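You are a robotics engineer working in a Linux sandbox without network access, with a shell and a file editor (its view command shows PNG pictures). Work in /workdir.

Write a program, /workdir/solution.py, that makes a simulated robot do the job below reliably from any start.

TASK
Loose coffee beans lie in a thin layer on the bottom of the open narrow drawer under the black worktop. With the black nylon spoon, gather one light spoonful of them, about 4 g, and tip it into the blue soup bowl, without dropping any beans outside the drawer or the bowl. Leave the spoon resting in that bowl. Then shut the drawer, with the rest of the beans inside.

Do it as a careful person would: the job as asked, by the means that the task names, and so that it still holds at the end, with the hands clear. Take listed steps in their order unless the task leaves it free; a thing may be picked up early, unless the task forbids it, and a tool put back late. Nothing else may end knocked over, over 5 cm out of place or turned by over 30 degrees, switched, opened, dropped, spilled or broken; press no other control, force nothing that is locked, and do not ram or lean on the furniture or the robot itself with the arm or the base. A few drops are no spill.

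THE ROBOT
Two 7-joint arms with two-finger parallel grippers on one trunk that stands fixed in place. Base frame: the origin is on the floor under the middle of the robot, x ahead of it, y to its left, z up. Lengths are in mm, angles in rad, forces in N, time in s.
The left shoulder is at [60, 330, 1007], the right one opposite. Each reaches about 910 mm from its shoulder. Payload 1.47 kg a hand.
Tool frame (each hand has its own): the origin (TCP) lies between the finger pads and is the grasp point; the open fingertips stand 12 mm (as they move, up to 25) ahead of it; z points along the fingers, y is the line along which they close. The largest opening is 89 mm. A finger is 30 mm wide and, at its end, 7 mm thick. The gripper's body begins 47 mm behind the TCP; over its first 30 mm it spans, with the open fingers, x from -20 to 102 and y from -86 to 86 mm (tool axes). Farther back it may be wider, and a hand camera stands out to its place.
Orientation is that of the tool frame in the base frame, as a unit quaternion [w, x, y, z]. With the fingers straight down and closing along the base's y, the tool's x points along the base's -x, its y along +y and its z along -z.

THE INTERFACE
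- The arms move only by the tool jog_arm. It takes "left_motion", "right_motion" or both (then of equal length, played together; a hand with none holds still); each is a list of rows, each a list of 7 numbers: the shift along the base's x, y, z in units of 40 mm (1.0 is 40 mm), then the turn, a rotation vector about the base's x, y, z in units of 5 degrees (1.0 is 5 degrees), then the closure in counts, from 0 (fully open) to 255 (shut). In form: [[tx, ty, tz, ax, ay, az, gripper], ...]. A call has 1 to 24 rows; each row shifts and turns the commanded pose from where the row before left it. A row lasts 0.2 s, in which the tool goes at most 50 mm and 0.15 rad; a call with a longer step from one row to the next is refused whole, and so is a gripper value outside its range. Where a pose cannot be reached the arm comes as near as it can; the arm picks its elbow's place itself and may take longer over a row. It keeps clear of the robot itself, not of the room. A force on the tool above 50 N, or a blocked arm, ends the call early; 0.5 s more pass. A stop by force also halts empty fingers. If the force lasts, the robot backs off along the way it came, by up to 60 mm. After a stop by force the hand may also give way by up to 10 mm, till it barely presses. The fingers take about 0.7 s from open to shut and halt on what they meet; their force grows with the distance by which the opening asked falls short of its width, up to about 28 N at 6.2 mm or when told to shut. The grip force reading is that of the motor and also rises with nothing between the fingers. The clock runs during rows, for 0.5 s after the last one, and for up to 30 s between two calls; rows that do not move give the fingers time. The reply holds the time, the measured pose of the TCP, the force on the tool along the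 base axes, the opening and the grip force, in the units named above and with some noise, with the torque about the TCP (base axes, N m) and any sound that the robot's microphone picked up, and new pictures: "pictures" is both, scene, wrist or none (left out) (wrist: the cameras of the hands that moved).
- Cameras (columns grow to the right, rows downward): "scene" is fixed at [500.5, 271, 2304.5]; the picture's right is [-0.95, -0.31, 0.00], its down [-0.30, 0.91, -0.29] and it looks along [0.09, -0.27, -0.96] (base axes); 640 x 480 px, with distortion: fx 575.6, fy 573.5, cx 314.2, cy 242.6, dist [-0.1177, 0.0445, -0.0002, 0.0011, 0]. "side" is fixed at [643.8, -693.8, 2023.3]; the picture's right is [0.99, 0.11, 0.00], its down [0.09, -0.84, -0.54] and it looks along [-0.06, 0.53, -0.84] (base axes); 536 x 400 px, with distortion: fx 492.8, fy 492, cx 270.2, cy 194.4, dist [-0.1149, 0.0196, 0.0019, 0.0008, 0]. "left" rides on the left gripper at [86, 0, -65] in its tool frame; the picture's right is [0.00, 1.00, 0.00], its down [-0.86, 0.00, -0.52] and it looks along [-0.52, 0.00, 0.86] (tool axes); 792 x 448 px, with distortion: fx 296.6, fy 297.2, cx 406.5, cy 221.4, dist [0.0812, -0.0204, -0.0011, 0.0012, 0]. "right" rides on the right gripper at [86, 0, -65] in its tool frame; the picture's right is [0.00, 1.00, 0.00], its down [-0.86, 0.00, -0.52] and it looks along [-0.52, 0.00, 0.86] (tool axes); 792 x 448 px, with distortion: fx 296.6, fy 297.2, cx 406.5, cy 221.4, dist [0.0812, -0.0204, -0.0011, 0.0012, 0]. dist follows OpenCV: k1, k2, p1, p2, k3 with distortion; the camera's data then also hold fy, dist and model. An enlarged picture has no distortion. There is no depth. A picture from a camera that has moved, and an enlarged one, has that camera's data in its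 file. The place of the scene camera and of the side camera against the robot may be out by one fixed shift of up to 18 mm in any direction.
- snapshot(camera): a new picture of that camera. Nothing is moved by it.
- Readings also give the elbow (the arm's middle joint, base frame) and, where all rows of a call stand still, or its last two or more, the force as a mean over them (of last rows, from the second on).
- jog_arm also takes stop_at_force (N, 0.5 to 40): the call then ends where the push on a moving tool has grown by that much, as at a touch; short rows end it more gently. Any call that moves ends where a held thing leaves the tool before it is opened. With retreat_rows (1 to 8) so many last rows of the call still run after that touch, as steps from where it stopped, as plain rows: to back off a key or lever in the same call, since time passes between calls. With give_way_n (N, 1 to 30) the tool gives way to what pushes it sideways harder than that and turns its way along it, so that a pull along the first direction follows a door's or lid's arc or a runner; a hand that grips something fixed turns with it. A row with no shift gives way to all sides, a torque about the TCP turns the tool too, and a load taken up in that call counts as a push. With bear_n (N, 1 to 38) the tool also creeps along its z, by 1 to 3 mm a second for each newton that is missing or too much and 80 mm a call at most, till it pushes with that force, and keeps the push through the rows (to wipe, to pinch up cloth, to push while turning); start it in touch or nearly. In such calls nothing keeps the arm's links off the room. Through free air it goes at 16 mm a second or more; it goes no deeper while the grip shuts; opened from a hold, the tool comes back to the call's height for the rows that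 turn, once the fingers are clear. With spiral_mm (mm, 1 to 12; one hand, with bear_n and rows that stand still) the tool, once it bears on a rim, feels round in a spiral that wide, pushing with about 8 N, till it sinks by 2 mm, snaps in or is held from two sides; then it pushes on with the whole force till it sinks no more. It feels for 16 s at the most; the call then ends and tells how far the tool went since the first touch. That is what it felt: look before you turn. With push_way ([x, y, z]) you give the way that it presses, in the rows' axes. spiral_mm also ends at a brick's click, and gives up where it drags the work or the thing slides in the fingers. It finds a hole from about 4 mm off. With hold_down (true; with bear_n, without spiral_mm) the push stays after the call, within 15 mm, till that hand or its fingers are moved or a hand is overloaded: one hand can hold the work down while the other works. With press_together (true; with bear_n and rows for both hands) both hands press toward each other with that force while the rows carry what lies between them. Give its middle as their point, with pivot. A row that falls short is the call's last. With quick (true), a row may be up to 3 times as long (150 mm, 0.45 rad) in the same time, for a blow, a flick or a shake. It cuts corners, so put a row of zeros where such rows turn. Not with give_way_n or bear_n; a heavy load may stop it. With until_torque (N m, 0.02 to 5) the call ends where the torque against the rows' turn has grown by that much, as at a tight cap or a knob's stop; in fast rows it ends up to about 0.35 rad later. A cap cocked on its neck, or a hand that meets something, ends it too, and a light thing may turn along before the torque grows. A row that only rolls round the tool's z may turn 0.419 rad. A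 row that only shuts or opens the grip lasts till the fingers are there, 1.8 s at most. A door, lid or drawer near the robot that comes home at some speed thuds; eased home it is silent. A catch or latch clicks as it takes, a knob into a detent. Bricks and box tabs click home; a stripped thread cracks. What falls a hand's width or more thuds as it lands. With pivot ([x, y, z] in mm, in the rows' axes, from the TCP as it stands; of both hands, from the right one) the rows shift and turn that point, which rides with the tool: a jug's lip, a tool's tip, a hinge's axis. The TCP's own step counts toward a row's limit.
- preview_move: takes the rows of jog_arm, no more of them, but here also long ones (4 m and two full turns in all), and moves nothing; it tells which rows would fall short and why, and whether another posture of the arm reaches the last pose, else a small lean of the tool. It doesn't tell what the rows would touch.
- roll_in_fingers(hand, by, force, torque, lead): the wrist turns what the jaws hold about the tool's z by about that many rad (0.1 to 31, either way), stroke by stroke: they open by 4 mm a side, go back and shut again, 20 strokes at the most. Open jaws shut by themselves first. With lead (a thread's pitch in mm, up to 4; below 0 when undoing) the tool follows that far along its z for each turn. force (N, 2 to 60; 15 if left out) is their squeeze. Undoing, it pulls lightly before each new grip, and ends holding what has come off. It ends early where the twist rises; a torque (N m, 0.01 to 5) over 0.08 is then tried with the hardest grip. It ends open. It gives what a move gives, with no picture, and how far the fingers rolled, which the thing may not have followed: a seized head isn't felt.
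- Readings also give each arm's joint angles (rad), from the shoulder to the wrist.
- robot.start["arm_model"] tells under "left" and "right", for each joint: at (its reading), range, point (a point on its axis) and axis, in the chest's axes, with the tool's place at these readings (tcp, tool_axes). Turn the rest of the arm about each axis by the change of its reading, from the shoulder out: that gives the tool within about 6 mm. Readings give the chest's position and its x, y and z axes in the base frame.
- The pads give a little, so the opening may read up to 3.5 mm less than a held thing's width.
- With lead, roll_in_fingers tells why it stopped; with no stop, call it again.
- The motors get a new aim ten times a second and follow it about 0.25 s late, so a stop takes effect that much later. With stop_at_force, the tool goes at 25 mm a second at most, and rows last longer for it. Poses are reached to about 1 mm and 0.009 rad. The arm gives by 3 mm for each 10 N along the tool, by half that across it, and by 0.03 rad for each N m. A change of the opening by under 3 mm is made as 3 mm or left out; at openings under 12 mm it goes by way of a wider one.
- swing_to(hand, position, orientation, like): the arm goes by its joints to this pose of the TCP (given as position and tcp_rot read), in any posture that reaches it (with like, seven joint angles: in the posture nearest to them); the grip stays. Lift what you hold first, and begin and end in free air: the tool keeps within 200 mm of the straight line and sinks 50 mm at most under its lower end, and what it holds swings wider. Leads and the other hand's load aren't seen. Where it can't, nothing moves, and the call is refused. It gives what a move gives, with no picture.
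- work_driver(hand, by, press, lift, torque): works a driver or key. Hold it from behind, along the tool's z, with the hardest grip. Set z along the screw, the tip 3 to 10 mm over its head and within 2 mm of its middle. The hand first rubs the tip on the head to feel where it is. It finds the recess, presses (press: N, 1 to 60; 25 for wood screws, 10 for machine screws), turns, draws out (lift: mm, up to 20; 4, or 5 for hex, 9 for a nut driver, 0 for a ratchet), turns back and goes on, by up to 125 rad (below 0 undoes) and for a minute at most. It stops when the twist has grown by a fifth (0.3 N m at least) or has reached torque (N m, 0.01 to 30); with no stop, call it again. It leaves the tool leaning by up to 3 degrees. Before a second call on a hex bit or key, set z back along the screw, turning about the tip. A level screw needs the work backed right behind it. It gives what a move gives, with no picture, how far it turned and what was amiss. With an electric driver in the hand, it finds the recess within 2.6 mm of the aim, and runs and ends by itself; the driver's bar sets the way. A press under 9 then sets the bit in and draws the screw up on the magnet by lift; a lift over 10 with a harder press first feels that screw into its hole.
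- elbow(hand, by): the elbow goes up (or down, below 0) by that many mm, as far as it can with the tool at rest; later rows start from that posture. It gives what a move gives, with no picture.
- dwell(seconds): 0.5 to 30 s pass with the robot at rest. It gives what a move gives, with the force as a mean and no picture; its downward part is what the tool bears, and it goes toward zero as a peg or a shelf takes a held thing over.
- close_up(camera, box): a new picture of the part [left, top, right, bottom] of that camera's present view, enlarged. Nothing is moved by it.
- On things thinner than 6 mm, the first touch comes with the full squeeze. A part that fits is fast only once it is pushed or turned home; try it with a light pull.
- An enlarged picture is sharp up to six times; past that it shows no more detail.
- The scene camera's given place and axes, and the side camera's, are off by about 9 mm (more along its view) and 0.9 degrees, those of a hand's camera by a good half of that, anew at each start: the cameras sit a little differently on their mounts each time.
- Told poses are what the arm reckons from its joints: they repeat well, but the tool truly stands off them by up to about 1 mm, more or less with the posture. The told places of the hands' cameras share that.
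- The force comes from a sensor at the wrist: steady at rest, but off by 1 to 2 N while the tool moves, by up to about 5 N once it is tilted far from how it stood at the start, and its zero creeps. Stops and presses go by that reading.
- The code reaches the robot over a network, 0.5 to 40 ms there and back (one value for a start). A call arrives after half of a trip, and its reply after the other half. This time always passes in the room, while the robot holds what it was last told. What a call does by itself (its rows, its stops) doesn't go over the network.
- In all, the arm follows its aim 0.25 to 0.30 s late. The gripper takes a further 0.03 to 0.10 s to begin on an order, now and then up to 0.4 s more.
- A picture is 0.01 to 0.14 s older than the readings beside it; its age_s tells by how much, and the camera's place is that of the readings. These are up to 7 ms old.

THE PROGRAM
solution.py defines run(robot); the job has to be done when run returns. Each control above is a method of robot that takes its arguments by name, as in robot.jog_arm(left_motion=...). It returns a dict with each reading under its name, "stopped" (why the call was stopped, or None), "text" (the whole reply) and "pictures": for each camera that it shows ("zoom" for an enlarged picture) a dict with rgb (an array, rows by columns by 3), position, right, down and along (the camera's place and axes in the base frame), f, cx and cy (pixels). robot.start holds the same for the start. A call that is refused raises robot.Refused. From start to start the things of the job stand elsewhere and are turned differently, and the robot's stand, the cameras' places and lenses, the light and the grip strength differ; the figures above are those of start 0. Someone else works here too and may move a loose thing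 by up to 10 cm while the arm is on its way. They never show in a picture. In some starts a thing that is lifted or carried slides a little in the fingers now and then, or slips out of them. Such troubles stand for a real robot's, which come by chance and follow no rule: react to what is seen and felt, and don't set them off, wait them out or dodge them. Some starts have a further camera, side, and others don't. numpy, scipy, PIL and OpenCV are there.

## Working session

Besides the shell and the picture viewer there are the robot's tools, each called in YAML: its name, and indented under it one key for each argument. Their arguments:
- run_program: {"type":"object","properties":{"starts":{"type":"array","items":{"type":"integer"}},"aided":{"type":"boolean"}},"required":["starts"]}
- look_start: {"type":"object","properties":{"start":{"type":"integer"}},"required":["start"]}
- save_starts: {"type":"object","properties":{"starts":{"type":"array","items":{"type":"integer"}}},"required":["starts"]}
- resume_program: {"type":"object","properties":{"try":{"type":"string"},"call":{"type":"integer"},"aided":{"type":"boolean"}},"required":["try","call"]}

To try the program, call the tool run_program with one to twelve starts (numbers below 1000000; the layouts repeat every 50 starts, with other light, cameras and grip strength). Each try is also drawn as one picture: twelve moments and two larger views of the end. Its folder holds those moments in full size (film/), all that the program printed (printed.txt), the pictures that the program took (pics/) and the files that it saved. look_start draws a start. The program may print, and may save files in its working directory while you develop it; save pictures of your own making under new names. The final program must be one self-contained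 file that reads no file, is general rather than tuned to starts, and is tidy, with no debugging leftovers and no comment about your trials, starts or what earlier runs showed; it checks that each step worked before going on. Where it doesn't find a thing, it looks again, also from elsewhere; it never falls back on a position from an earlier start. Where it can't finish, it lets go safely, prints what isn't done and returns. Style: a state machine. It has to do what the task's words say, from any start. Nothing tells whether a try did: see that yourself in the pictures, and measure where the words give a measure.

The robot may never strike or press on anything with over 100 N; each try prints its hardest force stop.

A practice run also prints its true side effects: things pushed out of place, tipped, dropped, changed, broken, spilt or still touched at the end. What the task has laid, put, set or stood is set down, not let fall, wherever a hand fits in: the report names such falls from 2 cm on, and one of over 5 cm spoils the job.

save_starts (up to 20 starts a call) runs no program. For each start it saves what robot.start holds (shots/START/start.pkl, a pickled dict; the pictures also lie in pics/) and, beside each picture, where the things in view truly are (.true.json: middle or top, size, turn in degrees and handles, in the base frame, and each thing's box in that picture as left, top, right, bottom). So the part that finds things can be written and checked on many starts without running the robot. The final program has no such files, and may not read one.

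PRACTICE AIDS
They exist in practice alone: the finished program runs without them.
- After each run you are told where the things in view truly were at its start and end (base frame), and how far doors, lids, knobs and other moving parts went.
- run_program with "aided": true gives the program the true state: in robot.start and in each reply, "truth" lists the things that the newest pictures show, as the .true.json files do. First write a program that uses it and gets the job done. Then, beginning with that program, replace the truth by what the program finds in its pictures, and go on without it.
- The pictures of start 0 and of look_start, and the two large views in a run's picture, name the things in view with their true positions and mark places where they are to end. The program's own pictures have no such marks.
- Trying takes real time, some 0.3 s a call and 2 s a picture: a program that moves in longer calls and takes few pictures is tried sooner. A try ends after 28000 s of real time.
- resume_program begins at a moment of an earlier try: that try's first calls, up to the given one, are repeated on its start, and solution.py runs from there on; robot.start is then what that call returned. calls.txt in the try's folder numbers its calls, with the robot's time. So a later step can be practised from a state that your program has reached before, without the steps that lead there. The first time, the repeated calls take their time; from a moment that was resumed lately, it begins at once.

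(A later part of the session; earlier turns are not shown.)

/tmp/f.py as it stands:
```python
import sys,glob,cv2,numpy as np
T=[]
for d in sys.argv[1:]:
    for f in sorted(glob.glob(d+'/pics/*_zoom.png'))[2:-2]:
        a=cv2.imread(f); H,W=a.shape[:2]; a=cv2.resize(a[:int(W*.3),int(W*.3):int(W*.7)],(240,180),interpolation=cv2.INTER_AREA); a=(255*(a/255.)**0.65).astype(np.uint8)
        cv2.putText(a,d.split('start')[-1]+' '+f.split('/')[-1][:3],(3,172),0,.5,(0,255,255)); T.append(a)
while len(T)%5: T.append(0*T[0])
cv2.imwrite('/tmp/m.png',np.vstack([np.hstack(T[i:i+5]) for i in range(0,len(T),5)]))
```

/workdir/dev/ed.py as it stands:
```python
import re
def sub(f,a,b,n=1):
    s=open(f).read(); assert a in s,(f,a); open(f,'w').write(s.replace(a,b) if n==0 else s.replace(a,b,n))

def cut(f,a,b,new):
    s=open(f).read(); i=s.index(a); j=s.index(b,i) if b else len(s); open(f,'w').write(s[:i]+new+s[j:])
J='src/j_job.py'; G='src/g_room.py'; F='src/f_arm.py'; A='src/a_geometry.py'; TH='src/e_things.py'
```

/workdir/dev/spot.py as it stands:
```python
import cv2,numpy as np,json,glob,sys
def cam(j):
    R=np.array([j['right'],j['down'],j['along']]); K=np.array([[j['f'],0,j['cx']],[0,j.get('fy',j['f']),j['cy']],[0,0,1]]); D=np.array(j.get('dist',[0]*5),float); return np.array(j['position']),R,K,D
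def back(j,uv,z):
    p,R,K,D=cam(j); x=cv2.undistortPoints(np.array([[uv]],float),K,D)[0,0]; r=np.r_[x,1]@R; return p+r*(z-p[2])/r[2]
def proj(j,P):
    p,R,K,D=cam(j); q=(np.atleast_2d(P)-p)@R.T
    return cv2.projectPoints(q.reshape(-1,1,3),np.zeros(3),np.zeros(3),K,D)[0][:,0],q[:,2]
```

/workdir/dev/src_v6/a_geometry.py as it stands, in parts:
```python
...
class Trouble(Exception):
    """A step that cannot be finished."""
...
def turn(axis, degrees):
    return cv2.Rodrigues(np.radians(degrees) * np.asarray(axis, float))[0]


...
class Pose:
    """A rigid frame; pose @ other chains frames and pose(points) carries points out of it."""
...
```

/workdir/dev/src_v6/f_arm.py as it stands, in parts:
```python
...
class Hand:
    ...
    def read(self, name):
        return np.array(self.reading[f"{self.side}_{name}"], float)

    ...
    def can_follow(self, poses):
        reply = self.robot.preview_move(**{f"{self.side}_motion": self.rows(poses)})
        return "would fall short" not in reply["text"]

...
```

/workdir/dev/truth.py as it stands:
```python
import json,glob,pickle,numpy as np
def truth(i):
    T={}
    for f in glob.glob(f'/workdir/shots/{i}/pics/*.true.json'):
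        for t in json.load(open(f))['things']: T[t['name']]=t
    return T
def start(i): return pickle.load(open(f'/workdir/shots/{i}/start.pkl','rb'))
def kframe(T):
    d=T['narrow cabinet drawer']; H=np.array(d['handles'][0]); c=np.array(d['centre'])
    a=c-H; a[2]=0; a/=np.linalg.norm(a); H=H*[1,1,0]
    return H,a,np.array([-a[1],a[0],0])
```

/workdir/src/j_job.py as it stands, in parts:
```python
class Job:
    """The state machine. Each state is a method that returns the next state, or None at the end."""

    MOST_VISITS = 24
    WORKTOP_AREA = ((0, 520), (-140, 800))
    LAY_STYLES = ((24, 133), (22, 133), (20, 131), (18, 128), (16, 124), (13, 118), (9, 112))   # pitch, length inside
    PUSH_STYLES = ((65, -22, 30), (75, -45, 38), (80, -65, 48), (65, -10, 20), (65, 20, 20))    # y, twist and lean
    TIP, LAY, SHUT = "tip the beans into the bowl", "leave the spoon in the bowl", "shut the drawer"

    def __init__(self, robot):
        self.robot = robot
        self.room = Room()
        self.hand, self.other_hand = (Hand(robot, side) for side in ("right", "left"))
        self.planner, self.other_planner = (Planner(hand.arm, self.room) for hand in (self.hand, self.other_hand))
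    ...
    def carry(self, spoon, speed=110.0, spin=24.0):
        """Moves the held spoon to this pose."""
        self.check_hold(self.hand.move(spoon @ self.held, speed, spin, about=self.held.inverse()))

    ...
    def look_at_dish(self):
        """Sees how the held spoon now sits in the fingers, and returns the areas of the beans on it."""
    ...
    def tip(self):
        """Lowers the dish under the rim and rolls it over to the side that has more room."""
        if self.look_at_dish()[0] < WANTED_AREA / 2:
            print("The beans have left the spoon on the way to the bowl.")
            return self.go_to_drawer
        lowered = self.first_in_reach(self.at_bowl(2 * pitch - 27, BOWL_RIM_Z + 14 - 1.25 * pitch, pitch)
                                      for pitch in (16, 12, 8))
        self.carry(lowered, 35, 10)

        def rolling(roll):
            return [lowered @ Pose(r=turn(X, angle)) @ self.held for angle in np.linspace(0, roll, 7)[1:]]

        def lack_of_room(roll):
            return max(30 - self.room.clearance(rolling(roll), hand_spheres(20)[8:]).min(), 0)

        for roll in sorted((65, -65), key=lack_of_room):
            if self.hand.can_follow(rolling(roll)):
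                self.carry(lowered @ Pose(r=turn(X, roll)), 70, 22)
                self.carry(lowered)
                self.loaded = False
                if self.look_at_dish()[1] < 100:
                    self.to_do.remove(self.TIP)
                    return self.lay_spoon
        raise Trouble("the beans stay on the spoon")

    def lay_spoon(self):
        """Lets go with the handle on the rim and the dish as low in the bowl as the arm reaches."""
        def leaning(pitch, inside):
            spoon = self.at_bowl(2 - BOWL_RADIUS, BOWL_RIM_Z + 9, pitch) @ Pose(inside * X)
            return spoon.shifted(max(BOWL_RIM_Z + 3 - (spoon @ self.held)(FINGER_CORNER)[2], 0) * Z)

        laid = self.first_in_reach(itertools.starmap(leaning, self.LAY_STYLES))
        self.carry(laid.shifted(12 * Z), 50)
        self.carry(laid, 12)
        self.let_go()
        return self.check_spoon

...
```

```bash
cd /workdir && ls -lt dev | head -24; for f in r7 r8 r9; do echo "--- $f"; cat dev/$f.py; done; cat dev/insp.py; cat dev/after.py; cat dev/fin.py
```

```text
total 488
-rw-r--r-- 1 agent agent   189 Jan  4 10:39 mkj.py
-rw-r--r-- 1 agent agent  1783 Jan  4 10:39 j1.py
-rw-r--r-- 1 agent agent   326 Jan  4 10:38 insp.py
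-rw-r--r-- 1 agent agent   601 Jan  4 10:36 mkexp.py
-rw-r--r-- 1 agent agent  2269 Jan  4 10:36 roll_head.py
-rw-r--r-- 1 agent agent   300 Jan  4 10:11 r9.py
-rw-r--r-- 1 agent agent   736 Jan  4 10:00 r8.py
-rw-r--r-- 1 agent agent   941 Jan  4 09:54 r7.py
-rw-r--r-- 1 agent agent   338 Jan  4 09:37 r6.py
-rw-r--r-- 1 agent agent   590 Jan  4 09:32 r5.py
-rw-r--r-- 1 agent agent   664 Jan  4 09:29 r4.py
-rw-r--r-- 1 agent agent   443 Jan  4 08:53 mkprobe.py
-rw-r--r-- 1 agent agent  2258 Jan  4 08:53 stray.py
-rw-r--r-- 1 agent agent   446 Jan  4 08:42 r3.py
-rw-r--r-- 1 agent agent   493 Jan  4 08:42 r2.py
-rw-r--r-- 1 agent agent   366 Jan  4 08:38 r1.py
-rw-r--r-- 1 agent agent   425 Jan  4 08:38 xs.py
-rw-r--r-- 1 agent agent   481 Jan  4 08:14 probe_spot.py
-rw-r--r-- 1 agent agent   548 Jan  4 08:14 after.py
-rw-r--r-- 1 agent agent   537 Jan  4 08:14 spot.py
drwxr-xr-x 2 agent agent  4096 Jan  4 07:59 src_v6
-rw-r--r-- 1 agent agent 73065 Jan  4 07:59 final_v6.py
-rw-r--r-- 1 agent agent  1040 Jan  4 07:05 fin.py
--- r7
def run(robot):
    job,pic=setup(robot,SIDE,BOWL); hand=job.hand
    for r in RS:
        g=job.at_bowl(r,WORKTOP_Z+17,PITCH)
        if not hand.can_follow([g@job.held]): print('no',r); continue
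        job.carry(g,50); hand.wait(); f0=hand.read('contact_force')[2]
        for k in range(14):
            job.carry(job.carried.shifted(-Z),5)
            if hand.read('contact_force')[2]-f0>1.2: break
        print(r,'tip z',job.carried.p[2]-WORKTOP_Z,hand.read('contact_force'),hand.read('torque'))
        pic(f'r{r}'); fixed(robot,'side',job.carried(-15*X),70,f'r{r}',pic)
        job.carry(g,20)
    laid=job.at_bowl(2 - BOWL_RADIUS, BOWL_RIM_Z + 9, 25) @ Pose(INSIDE * X)
    job.carry(laid.shifted(8*Z),30); job.carry(laid,12); print('middle',laid(-100*X))
    pic('laid'); fixed(robot,'side',laid(-15*X),70,'laid',pic)
    hand.set_opening(Grip.opening); hand.wait(2)
    pic('free'); fixed(robot,'side',laid(-15*X),70,'free',pic)
--- r8
def run(robot):
    job,pic=setup(robot,SIDE,BOWL); hand=job.hand
    low=job.carried
    def twisted(phi,e,beyond,z=BOWL_RIM_Z-6):
        level=job.at_bowl(beyond,z,e-40)
        return Pose(level.p,(level@job.held@Pose(r=turn(Z,phi))@job.held.inverse()).r)
    job.carry(twisted(PHI/2,48,0),90,30); job.carry(twisted(PHI,E,0),90,30)
    for z in ZS:
        g=twisted(PHI,E,10,WORKTOP_Z+z); job.carry(g,30 if z==ZS[0] else 6)
        if SWEEP:
            side=unit(np.cross(g.r[:,2],Z))
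            for s in (1,-1,0): job.carry(g.shifted(s*SWEEP*side),40)
        pic(f'z{z} '+str(hand.read('contact_force')))
    job.carry(twisted(PHI,E,0),40); pic('up')
    job.carry(twisted(PHI/2,48,0),90,30); job.carry(low,90,30); pic('back')
--- r9
def run(robot):
    job,pic=setup(robot,SIDE,BOWL); hand=job.hand
    for r,z,p in ((22,22,27),(22,11,29),(28,11,27.5),(32,11,26.5),(35,11,26),(38,11.3,25.3),(41,12,24.6),(44,13.3,24)):
        job.carry(job.at_bowl(r,WORKTOP_Z+z,p),40 if z>20 else 12); pic(f'r{r} '+str(hand.read('contact_force')))
import cv2,glob,numpy as np,sys
d=sys.argv[1]
z=sorted(glob.glob(d+'/pics/*zoom.png')+glob.glob(d+'/pics/*left.png')+glob.glob(d+'/pics/*right.png'))[-6:]
t=[cv2.resize((255*(cv2.imread(f)/255.)**.7).astype(np.uint8),(700,460)) for f in z]
cv2.imwrite('/tmp/a.png',np.vstack([np.hstack(t[i:i+2]) for i in range(0,len(t),2)]))
"""the dish after tipping (last zoom) of each run"""
import sys,glob,cv2,numpy as np
t=[]
for d in sys.argv[1:]:
    z=sorted(glob.glob(d+'/pics/*_zoom.png'))
    if not z: continue
    a=cv2.imread(z[-1]); H,W=a.shape[:2]; a=cv2.resize(a[:int(W*.375),int(W*.22):int(W*.72)],(360,270),interpolation=cv2.INTER_AREA)
    a=(255*(a/255.)**0.7).astype(np.uint8); cv2.putText(a,d.split('/')[-1],(3,264),0,.5,(0,255,255)); t.append(a)
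while len(t)%4: t.append(0*t[0])
cv2.imwrite('/tmp/a.png',np.vstack([np.hstack(t[i:i+4]) for i in range(0,len(t),4)]))
"""for final-build runs: heap over the bowl (last but one zoom), dish after tipping, bowl seen by the hand, end"""
import sys,glob,cv2,numpy as np,json
rows=[]
for d in sys.argv[1:]:
    z=sorted(glob.glob(d+'/pics/*_zoom.png'))
    if len(z)<3: continue
    h=sorted(glob.glob(d+'/pics/*_left.png')+glob.glob(d+'/pics/*_right.png'))[-1]
    def g(a): return (255*(a/255.)**0.65).astype(np.uint8)
    a=cv2.imread(z[-3]); H,W=a.shape[:2]; a=g(cv2.resize(a[:int(W*.3),int(W*.3):int(W*.7)],(300,225),interpolation=cv2.INTER_AREA))
    b=cv2.imread(h); blue=cv2.GaussianBlur(np.clip(b[...,0].astype(np.float32)-b[...,2],0,40)*(b[...,1]>1.15*b[...,2]+4),(0,0),35); y,x=np.unravel_index(blue.argmax(),blue.shape)
    b=cv2.resize(cv2.getRectSubPix(b,(300,225),(float(x),float(y+10))),(300,225))
    t=np.hstack([a,b]); cv2.putText(t,d.split('start')[-1]+' zooms %d'%len(z),(3,14),0,.5,(0,255,255)); rows.append(t)
if len(rows)%2: rows.append(0*rows[0])
cv2.imwrite('/tmp/h.png',np.vstack([np.hstack(rows[i:i+2]) for i in range(0,len(rows),2)]))
```

```bash
cd /workdir && for d in runs/05[6-9]* runs/06* runs/07* runs/08[0-2]*; do echo "$d: $(ls $d | tr '\n' ' ' | cut -c1-200) | $(head -2 $d/calls.txt | tr '\n' ' '| cut -c1-120)"; done
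```

```text
runs/056_start763454: calls.txt film film.png pics printed.txt solution.py  | 1 1.6 s swing_to 2 3.2 s swing_to 
runs/057_start763454: calls.txt film film.png pics printed.txt solution.py  | 1 1.6 s swing_to 2 3.2 s swing_to 
runs/058_start763454: calls.txt film film.png pics printed.txt solution.py  | 1 1.6 s swing_to 2 3.2 s swing_to 
runs/059_start763454: calls.txt film film.png pics printed.txt solution.py  | 1 1.6 s swing_to 2 3.2 s swing_to 
runs/060_start763454: calls.txt film film.png pics printed.txt solution.py  | 1 1.6 s swing_to 2 3.2 s swing_to 
runs/061_start763454: calls.txt film film.png pics printed.txt solution.py  | 1 1.6 s swing_to 2 3.2 s swing_to 
runs/062_start763454: calls.txt film film.png pics printed.txt solution.py x01_start.png x02_roll45.png x03_roll65.png x04_wait.png x05_roll80.png x06_roll95.png x07_roll110.png x08_back.png  | 1 1.6 s swing_to 2 3.2 s swing_to 
runs/063_start763454: calls.txt film film.png pics printed.txt solution.py x01_start.png x02_roll45.png x03_roll65.png x04_wait.png x05_roll80.png x06_roll95.png x07_roll110.png x08_back.png  | 1 1.6 s swing_to 2 3.2 s swing_to 
runs/064_start763454: calls.txt film film.png pics printed.txt solution.py x01_roll55.png x02_roll-30.png x03_roll-45.png x04_roll-65.png x05_back.png x06_pitch30.png  | 1 1.6 s swing_to 2 3.2 s swing_to 
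runs/065_start763454: calls.txt film film.png pics printed.txt solution.py x01_roll55.png x02_back.png x03_shake x6.png x04_shake x14.png x05_shake y6.png x06_shake y14.png x07_shake z6.png x08_shake z14.png  | 1 1.6 s swing_to 2 3.2 s swing_to 
runs/067_start39: calls.txt film film.png pics printed.txt solution.py  | 1 1.6 s swing_to 2 3.2 s swing_to 
runs/068_start39: calls.txt film film.png pics printed.txt solution.py  | 1 1.6 s swing_to 2 3.2 s swing_to 
runs/069_start1039: calls.txt film film.png pics printed.txt solution.py  | 1 1.7 s swing_to 2 3.5 s swing_to 
runs/070_start1039: calls.txt film film.png pics printed.txt solution.py  | 1 1.7 s swing_to 2 3.5 s swing_to 
runs/071_start325: calls.txt film film.png pics printed.txt solution.py  | 1 1.7 s swing_to 2 3.2 s swing_to 
runs/072_start325: calls.txt film film.png pics printed.txt solution.py  | 1 1.7 s swing_to 2 3.2 s swing_to 
runs/073_start763454: calls.txt film film.png pics printed.txt solution.py x01_phi45 pitch 18.png x02_phi70 pitch 25.png x03_phi90 pitch 33.png x04_phi110 pitch 43.png x05_phi130 pitch 54.png x06_phi150 pitch 66.png x07_ba | 1 1.6 s swing_to 2 3.2 s swing_to 
runs/074_start763454: calls.txt film film.png pics printed.txt solution.py x01_140 30 g 0.8 -0.6 0.2.png x02_140 18 g 0.7 -0.6 0.4.png x03_140 8 g 0.6 -0.6 0.5.png x04_140 0 g 0.5 -0.6 0.6.png x05_160 0 g 0.6 -0.3 0.7.png  | 1 1.6 s swing_to 2 3.2 s swing_to 
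runs/075_start39: calls.txt film film.png pics printed.txt solution.py x01_h12 f[-0.1  0.  -0.6].png x02_h12.png x03_h8 f[ 0.3  0.  -0.4].png x04_h8.png x05_h6 f[-0.2  0.2 -0.3].png x06_h6.png x07_h4 f[-0.2  0.1  0. ]. | 1 1.6 s swing_to 2 3.2 s swing_to 
runs/076_start39: calls.txt film film.png pics printed.txt solution.py x01_r24.png x02_r24.png x03_r29.png x04_r29.png x05_r34.png x06_r34.png x07_r38.png x08_r38.png x09_laid.png x10_laid.png x11_free.png x12_free.png | 1 1.6 s swing_to 2 3.2 s swing_to 
runs/077_start763454: calls.txt film film.png pics printed.txt solution.py x01_z28 [-0.6 -0.2 -0.4].png x02_z24 [-0.3  0.   0. ].png x03_z21 [-0.3  0.   0.3].png x04_z18 [-0.1  0.   0. ].png x05_z16 [-0.1  0.1  0.2].png x0 | 1 1.6 s swing_to 2 3.2 s swing_to 
runs/078_start763454: calls.txt film film.png pics printed.txt solution.py x01_z28 [ 0.  -0.3 -0.2].png x02_z24 [-0.2  0.  -0.2].png x03_z21 [-0.3 -0.2  0. ].png x04_z18 [-0.6 -0.3 -0.2].png x05_z16 [-0.2 -0.2 -0.3].png x0 | 1 1.6 s swing_to 2 3.2 s swing_to 
runs/079_start763454: calls.txt film film.png pics printed.txt solution.py x01_r22 [-0.3  0.1  0. ].png x02_r22 [-0.4  0.6  0.2].png x03_r28 [0.1 0.1 0.4].png x04_r32 [-0.2  0.4 -0.2].png x05_r35 [-0.5  0.1 -0.1].png x06_r | 1 1.6 s swing_to 2 3.2 s swing_to 
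runs/080_start325: calls.txt film film.png pics printed.txt solution.py x01_r22 [ 0.4 -0.8  0. ].png x02_r22 [ 0.8 -0.4  2.7].png x03_r28 [ 0.5 -0.8  2.5].png x04_r32 [ 0.4 -0.4  2.4].png x05_r35 [ 0.3 -0.5  1.9].png x0 | 1 1.7 s swing_to 2 3.2 s swing_to 
runs/081_start1039: calls.txt film film.png pics printed.txt solution.py x01_r22 [ 0.7  0.1 -1.1].png x02_r22 [ 0.8 -0.1  0.5].png x03_r28 [ 0.6 -0.1  0. ].png x04_r32 [ 0.7 -0.3  0.1].png x05_r35 [0.8 0.1 0.3].png x06_r | 1 1.7 s swing_to 2 3.5 s swing_to 
runs/082_start1039: calls.txt film film.png pics printed.txt solution.py  | 1 1.7 s swing_to 2 3.5 s swing_to 
```

```bash
cd /workdir && cat runs/076_start39/printed.txt | tail -12; python3 - <<'E'
exec(open('dev/ed.py').read())
sub(J,"LAY_STYLES = ((24, 133), (22, 133), (20, 131), (18, 128), (16, 124), (13, 118), (9, 112))","LAY_STYLES = ((24, 118), (22, 121), (20, 124), (18, 124), (16, 124), (13, 118), (9, 112))")
sub(J,'"""Lowers the dish under the rim and rolls it over to the side that has more room."""','"""Lowers the dish under the rim and rolls it over, to both sides where there is room."""')
sub(J,'''        for roll in sorted((65, -65), key=lack_of_room):
            if self.hand.can_follow(rolling(roll)):
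                self.carry(lowered @ Pose(r=turn(X, roll)), 70, 22)
                self.carry(lowered)
                self.loaded = False
                if self.look_at_dish()[1] < 100:
                    self.to_do.remove(self.TIP)
                    return self.lay_spoon
        raise Trouble("the beans stay on the spoon")
''','''        empty = False
        for roll in sorted((65, -65), key=lack_of_room):
            if not (empty and lack_of_room(roll) > 10) and self.hand.can_follow(rolling(roll)):
                self.carry(lowered @ Pose(r=turn(X, roll)), 70, 22)
                self.carry(lowered)
                self.loaded = False
                empty = self.look_at_dish()[1] < 100
        if not empty:
            raise Trouble("the beans stay on the spoon")
        self.to_do.remove(self.TIP)
        return self.lay_spoon
''')
sub(J,'''        """Lets go with the handle on the rim and the dish as low in the bowl as the arm reaches."""
''','''        """Lets go with the handle on the rim and the dish as low over the bottom as the arm reaches.

        The tip stays off the wall, where it would pinch a bean and flick it out."""
''')
E
cat dev/tail.py; python3 dev/build.py
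```

```text
[-0.77644282  0.38207924  2.12198073]
24 tip z 10.0 [ 0.  -0.4  2.1] [ 0.03 -0.09  0.03]
29 tip z 8.0 [ 0.3 -0.3  1.9] [ 0.01 -0.04  0.02]
34 tip z 5.0 [ 0.5 -0.2  1.4] [-0.04 -0.08  0.01]
38 tip z 3.0 [ 0.2 -0.5  0.8] [ 0.   -0.1   0.03]
middle [640.76174413 -37.31659735 973.23810781]


# ================= development only =================
import pickle, time, traceback
np.set_printoptions(precision=1, suppress=True, linewidth=170)
LOG = []
DEV = dict(n=0, job=None, tag='')
def log(*a):
    LOG.append(' '.join(str(x) for x in a)); open('log.txt', 'a').write(LOG[-1] + '\n')
def _layout(start):
    key = np.array(start['left_position'])
    return int(np.argmin([np.linalg.norm(key - k) for k in LAYOUT_KEYS]))
def _wrap(cls, name, after):
    f = getattr(cls, name) if cls else globals()[name]
    def g(*a, **k):
        r = f(*a, **k); after(r, *a, **k); return r
    g.__name__ = name
    if cls: setattr(cls, name, g)
    else: globals()[name] = g
def _save(view, hand, box=None):
    DEV['n'] += 1; j = DEV['job']; name = '%02d_%s' % (DEV['n'], DEV['tag'])
    pp = lambda p: None if p is None else (p.p, p.r)
    cv2.imwrite(name + '.png', view.rgb[..., ::-1].astype(np.uint8))
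    pickle.dump(dict(camera=pp(view.camera), focal=view.focal, middle=view.middle, dist=view.dist, tool=pp(view.tool), opening=hand.opening,
                     call=DEV['moved'], mount=pp(hand.mount), side=hand.side, drawer_x=j.room.drawer_x, note=DEV.get('note'), held=pp(j.held), spoon=pp(j.spoon), kitchen=pp(j.room and j.room.kitchen), bowl=j.room and j.room.bowl, truth=DEV.get('truth')), open(name + '.pkl', 'wb'))
    sp = [t for t in DEV.get('truth') or [] if 'spoon' in t['name']]
    log('  pic', name, *[(t['centre'], t['yaw'] + 90, t['tilt'], t['foot_top_z']) for t in sp])
def _state(name):
    f = getattr(Job, name)
    def g(self, *a):
        DEV['tag'] = name; log('STATE', name, 't=%.0f' % self.hand.reading['t'], 'wall=%.0f' % (time.time() - DEV['t0'])); return f(self, *a)
    g.__name__ = name; setattr(Job, name, g)
def _followed(r, hand, poses, **k):
    t = hand.reading.get('text', '')
    extra = [l for l in t.split('\n') if 'sound' in l or 'heard' in l or r == 'the arm fell short' and not l.startswith(('left_', 'right_', 'chest', 't:'))] + [hand.read('joint angles')] * (r == 'the arm fell short')
    if r or extra: log('  follow:', r, extra, 'err', hand.pose.p - poses[-1].p, 'F', hand.read('contact_force'), 'open', hand.opening)
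def _dish(r, job, *a, **k):
    e = job.planner.pen.held @ job.held.inverse()
    log('  in hand: slide %.1f tip z %.1f y %.1f' % (e.p[0], e.p[2], e.p[1]), 'open', job.hand.opening, 'area %d %d' % r, 'g %.1f' % heap_grams(r[0]), 'stroke %.0f' % job.stroke, 'pen', job.planner.pen.from_tip)
_wrap(Hand, 'look', _save)
_wrap(Hand, 'follow', _followed)
_wrap(Hand, 'can_follow', lambda r, *a: r or log('  preview short'))
_wrap(Hand, 'shut_gently', lambda r, h: log('  shut', h.opening, h.read('contact_force'), 'corner z %.1f' % h.pose(FINGER_CORNER)[2]))
_wrap(Job, 'look_at_dish', _dish)
_wrap(Planner, 'best_shift', lambda r, pl, *a: (g := r[0], 0)[1] or log('  shift', 'LR'[int(pl.arm.shoulder[1] < 0)], g and ((g.from_tip, g.lean, g.reverse, g.skew) if isinstance(g, Grip) else ('rake', round(g.angle), int(g.pivot[0])))))
_wrap(None, 'fit_spoon', lambda r, v, rough, moves, *a, **k: log('  fit %.2f %.2f' % tuple(r[1:]), r[0].p, '%.1f' % r[0].yaw) if r[1] > 0.45 and moves is LYING_MOVES or moves is LYING_MOVES and DEV['tag'] != 'find_spoon' else moves is LYING_MOVES or log('  %.2f' % r[2]))
_wrap(None, 'find_bowl', lambda r, *a: log('  bowl', r))
_wrap(None, 'calibrate', lambda r, *a: log('  mount', r.p, np.degrees(Rotation.from_matrix(r.r).as_rotvec()).round(2).tolist()))
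#EXPERIMENT
for _n in STATES:
    if hasattr(Job, _n): _state(_n)
class Spy:
    def __init__(s, r): s.r = r
    def __getattr__(s, n):
        f = getattr(s.r, n)
        if n in ('start', 'Refused'): return f
        def g(**k):
            DEV['calls'] += 1; rep = f(**k)
            if n in ('snapshot', 'close_up'): DEV['truth'] = rep.get('truth')
            elif n != 'preview_move': DEV['moved'] = DEV['calls']
            return rep
        return g
def run(robot):
    robot = Spy(robot); DEV.update(calls=0, moved=0, t0=time.time())
    if RESUME:
        import base64
        d = pickle.loads(base64.b64decode(RESUME)); DEV['layout'] = _layout(d['start'])
        robot.start = {**d['start'], **robot.start, 'pictures': d['start']['pictures']}
        DEV['job'] = job = Job(robot); P = lambda x: x and Pose(*x)
        job.room.kitchen, job.room.drawer_x, job.room.bowl = P(d['kitchen']), d['drawer_x'], d['bowl']
        if d.get('side', 'left') == 'left': job.hand, job.other_hand, job.planner, job.other_planner = job.other_hand, job.hand, job.other_planner, job.planner
        job.scooper = job.planner
        job.held, job.spoon, job.hand.mount = P(d['held']), P(d['spoon']), P(d['mount'])
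        job.hand.order_opening(0 if job.held else d['opening']); job.begin = getattr(job, d['state']); DEV['calls'] = DEV['moved'] = d['call']
    else:
        DEV['job'] = job = Job(robot); DEV['layout'] = _layout(robot.start)
    try: job.run()
    except Exception: print(traceback.format_exc()[-400:])
    print(' '.join(l.split()[1] for l in LOG if l.startswith('STATE'))[0 if RESUME else 45:].replace('_spoon', '').replace('look_again find', 'L').replace('go_to_', '').replace(' judge_heap', '').replace('bowl tip lay check front push_drawer ease_home', 'END')[:200], 't=%.0f wall=%.0f' % (job.hand.reading['t'], time.time() - DEV['t0']))
1537 lines
```

run_program:
  starts: [763454,39,1039,1089,325]

```text
start 763454: the program ran to its end; ended at 250 s after 117 calls; force stops 0; side effects: none; picture: runs/085_start763454/film.png
truly, at the start (base frame, mm): nylon spoon middle [890.0, 166.0, 919.0], turned 113.0 degrees; narrow cabinet drawer middle [503.0, -200.0, 767.0], slid to 420.0 (shut 0.0, open 430.0); soup bowl middle [801.0, -47.0, 943.0], turned -1.0 degrees
truly, at the end (base frame, mm): nylon spoon middle [750.0, -23.0, 967.0], turned -116.0 degrees; narrow cabinet drawer middle [920.0, -248.0, 767.0], slid to -0.0 (shut 0.0, open 430.0); soup bowl middle [801.0, -47.0, 943.0], turned -1.0 degrees; dishwasher start button middle [700.0, -11.0, 805.0], slid to -0.0 (shut 0.0, open 2.0); dishwasher dry button middle [704.0, 23.0, 805.0], slid to -0.0 (shut 0.0, open 2.0); dishwasher cycle button middle [708.0, 53.0, 812.0], slid to -0.0 (shut 0.0, open 2.0); front left burner knob middle [617.0, -555.0, 842.0], turned to 0.0 degrees (shut 0.0, open 200.0); sign slider middle [718.0, 192.0, 599.0], slid to -0.0 (shut 0.0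, open 88.0)
truly, parts that move: narrow cabinet drawer slides from 0 (shut) to 430 (open) mm: 420 at the start, -0 to 420 on the way, -0 at the end; dishwasher cycle button slides from 0 (shut) to 2 (open) mm: -0 at the start, -0 to -0 on the way, -0 at the end; dishwasher dry button slides from 0 (shut) to 2 (open) mm: -0 at the start, -0 to -0 on the way, -0 at the end; dishwasher start button slides from 0 (shut) to 2 (open) mm: -0 at the start, -0 to -0 on the way, -0 at the end; front left burner knob turns from 0 (shut) to 200 (open) degrees: 0 at the start, 0 to 0 on the way, 0 at the end; sign slider slides from 0 (shut) to 88 (open) mm: -0 at the start, -0 to -0 on the way, -0 at the end; foil box lid turns from 0 (shut) to 130 (open) degrees: 58 at the start, 58 to 58 on the way, 58 at the end; back left burner knob turns from 0 (shut) to 200 (open) degrees: 0 at the start, 0 to 0 on the way, 0 at the end

start 39: the program ran to its end; ended at 235 s after 121 calls; force stops 0; side effects: none; picture: runs/085_start39/film.png
truly, at the start (base frame, mm): nylon spoon middle [673.0, 266.0, 919.0], turned 28.0 degrees; narrow cabinet drawer middle [382.0, -214.0, 767.0], slid to 420.0 (shut 0.0, open 430.0); soup bowl middle [694.0, -71.0, 943.0], turned -99.0 degrees; dishwasher cycle button middle [570.0, 51.0, 812.0], slid to -0.0 (shut 0.0, open 2.0)
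truly, at the end (base frame, mm): nylon spoon middle [653.0, -46.0, 963.0], turned -123.0 degrees; narrow cabinet drawer middle [801.0, -236.0, 767.0], slid to -0.0 (shut 0.0, open 430.0); soup bowl middle [694.0, -71.0, 943.0], turned -99.0 degrees; front left burner knob middle [519.0, -561.0, 842.0], turned to 0.0 degrees (shut 0.0, open 200.0); sign slider middle [572.0, 191.0, 599.0], slid to -0.0 (shut 0.0, open 88.0)
truly, parts that move: narrow cabinet drawer slides from 0 (shut) to 430 (open) mm: 420 at the start, -0 to 420 on the way, -0 at the end; dishwasher cycle button slides from 0 (shut) to 2 (open) mm: -0 at the start, -0 to -0 on the way, -0 at the end; dishwasher start button slides from 0 (shut) to 2 (open) mm: -0 at the start, -0 to -0 on the way, -0 at the end; dishwasher dry button slides from 0 (shut) to 2 (open) mm: -0 at the start, -0 to -0 on the way, -0 at the end; front left burner knob turns from 0 (shut) to 200 (open) degrees: 0 at the start, 0 to 0 on the way, 0 at the end; foil box lid turns from 0 (shut) to 130 (open) degrees: 58 at the start, 58 to 58 on the way, 58 at the end; sign slider slides from 0 (shut) to 88 (open) mm: -0 at the start, -0 to -0 on the way, -0 at the end; back left burner knob turns from 0 (shut) to 200 (open) degrees: 0 at the start, 0 to 0 on the way, 0 at the end

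start 1039: the program ran to its end; ended at 219 s after 111 calls; force stops 0; side effects: none; picture: runs/085_start1039/film.png
truly, at the start (base frame, mm): nylon spoon middle [673.0, 266.0, 919.0], turned 28.0 degrees; narrow cabinet drawer middle [382.0, -214.0, 767.0], slid to 420.0 (shut 0.0, open 430.0); soup bowl middle [694.0, -71.0, 943.0], turned -99.0 degrees; dishwasher cycle button middle [570.0, 51.0, 812.0], slid to -0.0 (shut 0.0, open 2.0); dishwasher dry button middle [569.0, 21.0, 805.0], slid to -0.0 (shut 0.0, open 2.0); dishwasher start button middle [567.0, -13.0, 805.0], slid to -0.0 (shut 0.0, open 2.0)
truly, at the end (base frame, mm): nylon spoon middle [653.0, -44.0, 964.0], turned -123.0 degrees; narrow cabinet drawer middle [801.0, -236.0, 767.0], slid to -0.0 (shut 0.0, open 430.0); soup bowl middle [694.0, -71.0, 943.0], turned -99.0 degrees; dishwasher start button middle [567.0, -13.0, 805.0], slid to -0.0 (shut 0.0, open 2.0); front left burner knob middle [519.0, -561.0, 842.0], turned to 0.0 degrees (shut 0.0, open 200.0); sign slider middle [572.0, 191.0, 599.0], slid to -0.0 (shut 0.0, open 88.0)
truly, parts that move: narrow cabinet drawer slides from 0 (shut) to 430 (open) mm: 420 at the start, -0 to 420 on the way, -0 at the end; dishwasher cycle button slides from 0 (shut) to 2 (open) mm: -0 at the start, -0 to -0 on the way, -0 at the end; dishwasher dry button slides from 0 (shut) to 2 (open) mm: -0 at the start, -0 to -0 on the way, -0 at the end; dishwasher start button slides from 0 (shut) to 2 (open) mm: -0 at the start, -0 to -0 on the way, -0 at the end; front left burner knob turns from 0 (shut) to 200 (open) degrees: 0 at the start, 0 to 0 on the way, 0 at the end; foil box lid turns from 0 (shut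) to 130 (open) degrees: 58 at the start, 58 to 58 on the way, 58 at the end; sign slider slides from 0 (shut) to 88 (open) mm: -0 at the start, -0 to -0 on the way, -0 at the end; back left burner knob turns from 0 (shut) to 200 (open) degrees: 0 at the start, 0 to 0 on the way, 0 at the end

start 1089: the program ran to its end; ended at 211 s after 107 calls; force stops 0; side effects: none; picture: runs/085_start1089/film.png
truly, at the start (base frame, mm): nylon spoon middle [673.0, 266.0, 919.0], turned 28.0 degrees; narrow cabinet drawer middle [381.0, -214.0, 767.0], slid to 420.0 (shut 0.0, open 430.0); soup bowl middle [694.0, -71.0, 943.0], turned -99.0 degrees
truly, at the end (base frame, mm): nylon spoon middle [652.0, -46.0, 964.0], turned -127.0 degrees; narrow cabinet drawer middle [801.0, -236.0, 767.0], slid to -0.0 (shut 0.0, open 430.0); soup bowl middle [694.0, -71.0, 943.0], turned -99.0 degrees; dishwasher cycle button middle [570.0, 51.0, 812.0], slid to -0.0 (shut 0.0, open 2.0); front left burner knob middle [519.0, -561.0, 842.0], turned to 0.0 degrees (shut 0.0, open 200.0); sign slider middle [572.0, 191.0, 599.0], slid to -0.0 (shut 0.0, open 88.0)
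truly, parts that move: narrow cabinet drawer slides from 0 (shut) to 430 (open) mm: 420 at the start, -0 to 420 on the way, -0 at the end; dishwasher start button slides from 0 (shut) to 2 (open) mm: -0 at the start, -0 to -0 on the way, -0 at the end; dishwasher dry button slides from 0 (shut) to 2 (open) mm: -0 at the start, -0 to -0 on the way, -0 at the end; dishwasher cycle button slides from 0 (shut) to 2 (open) mm: -0 at the start, -0 to -0 on the way, -0 at the end; front left burner knob turns from 0 (shut) to 200 (open) degrees: 0 at the start, 0 to 0 on the way, 0 at the end; sign slider slides from 0 (shut) to 88 (open) mm: -0 at the start, -0 to -0 on the way, -0 at the end; back left burner knob turns from 0 (shut) to 200 (open) degrees: 0 at the start, 0 to 0 on the way, 0 at the end; narrow cabinet door turns from 0 (shut) to 100 (open) degrees: 0 at the start, 0 to 0 on the way, 0 at the end

start 325: the program ran to its end; ended at 162 s after 80 calls; force stops 0; side effects: none; picture: runs/085_start325/film.png
truly, at the start (base frame, mm): nylon spoon middle [794.0, 244.0, 919.0], turned -58.0 degrees; narrow cabinet drawer middle [419.0, -234.0, 767.0], slid to 420.0 (shut 0.0, open 430.0); soup bowl middle [777.0, -130.0, 943.0], turned 78.0 degrees
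truly, at the end (base frame, mm): nylon spoon middle [738.0, -106.0, 962.0], turned -123.0 degrees; narrow cabinet drawer middle [838.0, -265.0, 767.0], slid to -0.0 (shut 0.0, open 430.0); soup bowl middle [777.0, -130.0, 943.0], turned 78.0 degrees; dishwasher start button middle [609.0, -37.0, 805.0], slid to -0.0 (shut 0.0, open 2.0); dishwasher dry button middle [611.0, -3.0, 805.0], slid to -0.0 (shut 0.0, open 2.0); dishwasher cycle button middle [614.0, 27.0, 812.0], slid to -0.0 (shut 0.0, open 2.0); front left burner knob middle [549.0, -584.0, 842.0], turned to 0.0 degrees (shut 0.0, open 200.0); sign slider middle [618.0, 167.0, 599.0], slid to -0.0 (shut 0.0, open 88.0)
truly, parts that move: narrow cabinet drawer slides from 0 (shut) to 430 (open) mm: 420 at the start, -0 to 420 on the way, -0 at the end; dishwasher cycle button slides from 0 (shut) to 2 (open) mm: -0 at the start, -0 to -0 on the way, -0 at the end; dishwasher dry button slides from 0 (shut) to 2 (open) mm: -0 at the start, -0 to -0 on the way, -0 at the end; dishwasher start button slides from 0 (shut) to 2 (open) mm: -0 at the start, -0 to -0 on the way, -0 at the end; front left burner knob turns from 0 (shut) to 200 (open) degrees: 0 at the start, 0 to 0 on the way, 0 at the end; sign slider slides from 0 (shut) to 88 (open) mm: -0 at the start, -0 to -0 on the way, -0 at the end; back left burner knob turns from 0 (shut) to 200 (open) degrees: 0 at the start, 0 to 0 on the way, 0 at the end; foil box lid turns from 0 (shut) to 130 (open) degrees: 58 at the start, 58 to 58 on the way, 58 at the end
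```

```bash
cd /workdir && cat runs/085*/printed.txt; python3 dev/stray.py runs/085*; python3 dev/fin.py runs/085*; for d in runs/085*; do tail -32 $d/calls.txt | awk '{printf "%s ",$4}'; echo; done
```

```text
5 runs
jog_arm preview_move jog_arm jog_arm close_up preview_move jog_arm jog_arm close_up preview_move jog_arm jog_arm jog_arm jog_arm jog_arm jog_arm swing_to dwell snapshot swing_to preview_move preview_move jog_arm jog_arm jog_arm jog_arm jog_arm jog_arm jog_arm jog_arm jog_arm jog_arm 
jog_arm preview_move jog_arm jog_arm close_up preview_move jog_arm jog_arm close_up preview_move jog_arm jog_arm jog_arm jog_arm jog_arm jog_arm swing_to dwell snapshot swing_to preview_move preview_move jog_arm jog_arm jog_arm jog_arm jog_arm jog_arm jog_arm jog_arm jog_arm jog_arm 
jog_arm preview_move jog_arm jog_arm close_up preview_move jog_arm jog_arm close_up preview_move jog_arm jog_arm jog_arm jog_arm jog_arm jog_arm swing_to dwell snapshot swing_to preview_move preview_move jog_arm jog_arm jog_arm jog_arm jog_arm jog_arm jog_arm jog_arm jog_arm jog_arm 
jog_arm preview_move jog_arm jog_arm close_up preview_move jog_arm jog_arm close_up preview_move jog_arm jog_arm jog_arm jog_arm jog_arm jog_arm swing_to dwell snapshot swing_to preview_move preview_move jog_arm jog_arm jog_arm jog_arm jog_arm jog_arm jog_arm jog_arm jog_arm jog_arm 
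preview_move jog_arm preview_move jog_arm jog_arm close_up preview_move jog_arm jog_arm close_up preview_move jog_arm jog_arm jog_arm jog_arm jog_arm jog_arm swing_to dwell snapshot swing_to preview_move jog_arm jog_arm jog_arm jog_arm jog_arm jog_arm jog_arm jog_arm jog_arm jog_arm 
```

View /tmp/a.png

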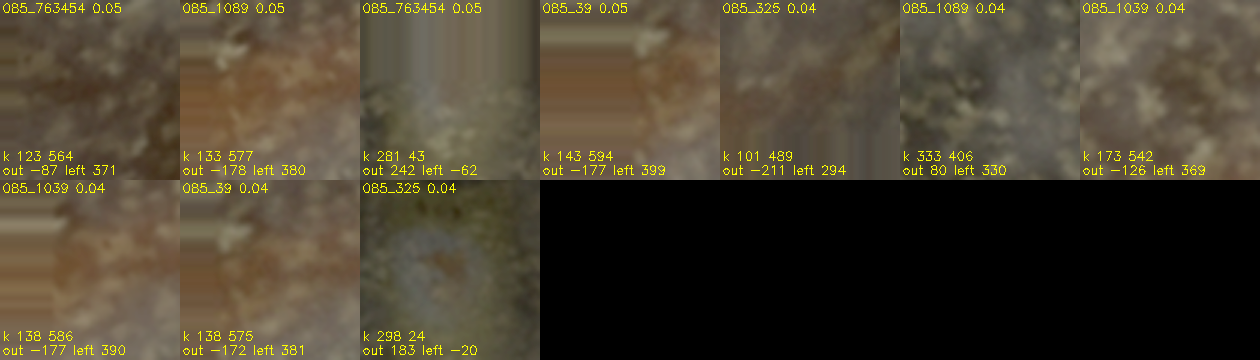

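View /tmp/h.png

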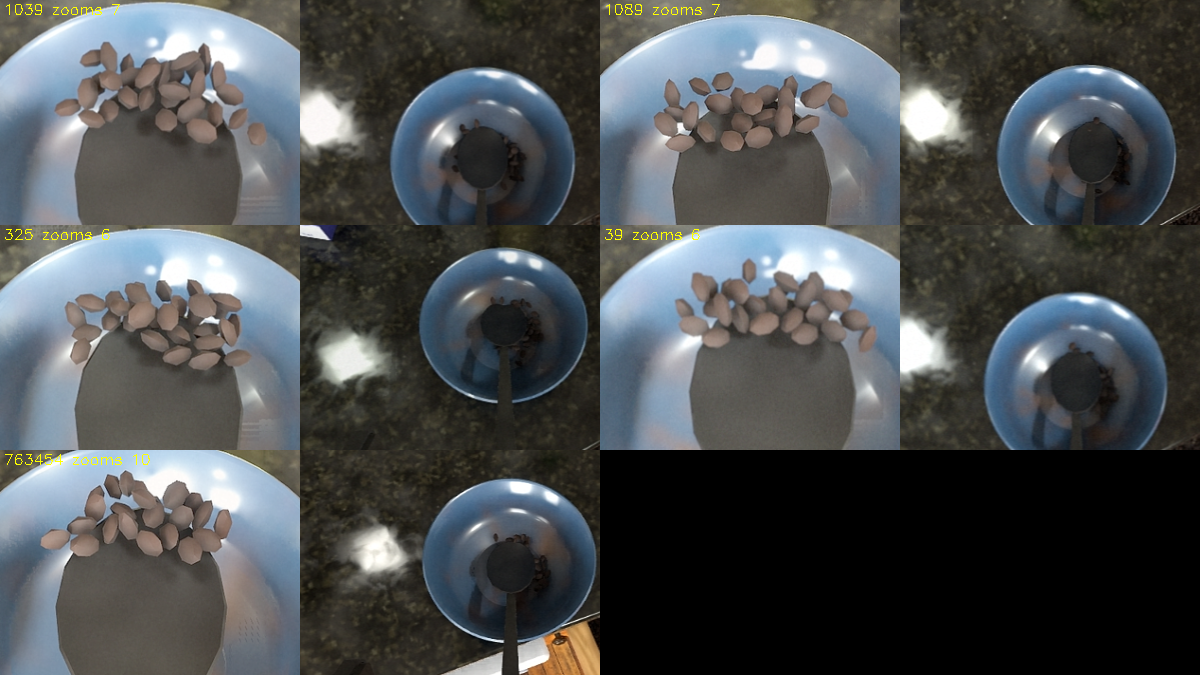

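```bash
cd /workdir && cp solution.py dev/final_v7.py && rm -rf dev/src_v7 && cp -r src dev/src_v7 && python3 - <<'E'
import random,glob
used={int(d.split('start')[-1]) for d in glob.glob('runs/*')}
random.seed(77)
lay=list(range(50)); random.shuffle(lay)
s=[random.randrange(200,19999)*50+l for l in lay]
assert not used&set(s)
for i in range(0,50,12): print(s[i:i+12])
E
```

```text
[955154, 765672, 139977, 891448, 184488, 455524, 738687, 914486, 209044, 585793, 877863, 102392]
[672033, 964364, 879921, 416028, 369090, 948269, 783758, 669684, 236652, 639653, 30973, 67510]
[95555, 822345, 74629, 596649, 719106, 203176, 429475, 835761, 932131, 810951, 101667, 782500]
[165982, 251541, 498609, 880296, 160439, 38135, 805480, 588268, 690707, 953047, 11165, 111912]
[798770, 249916]
```

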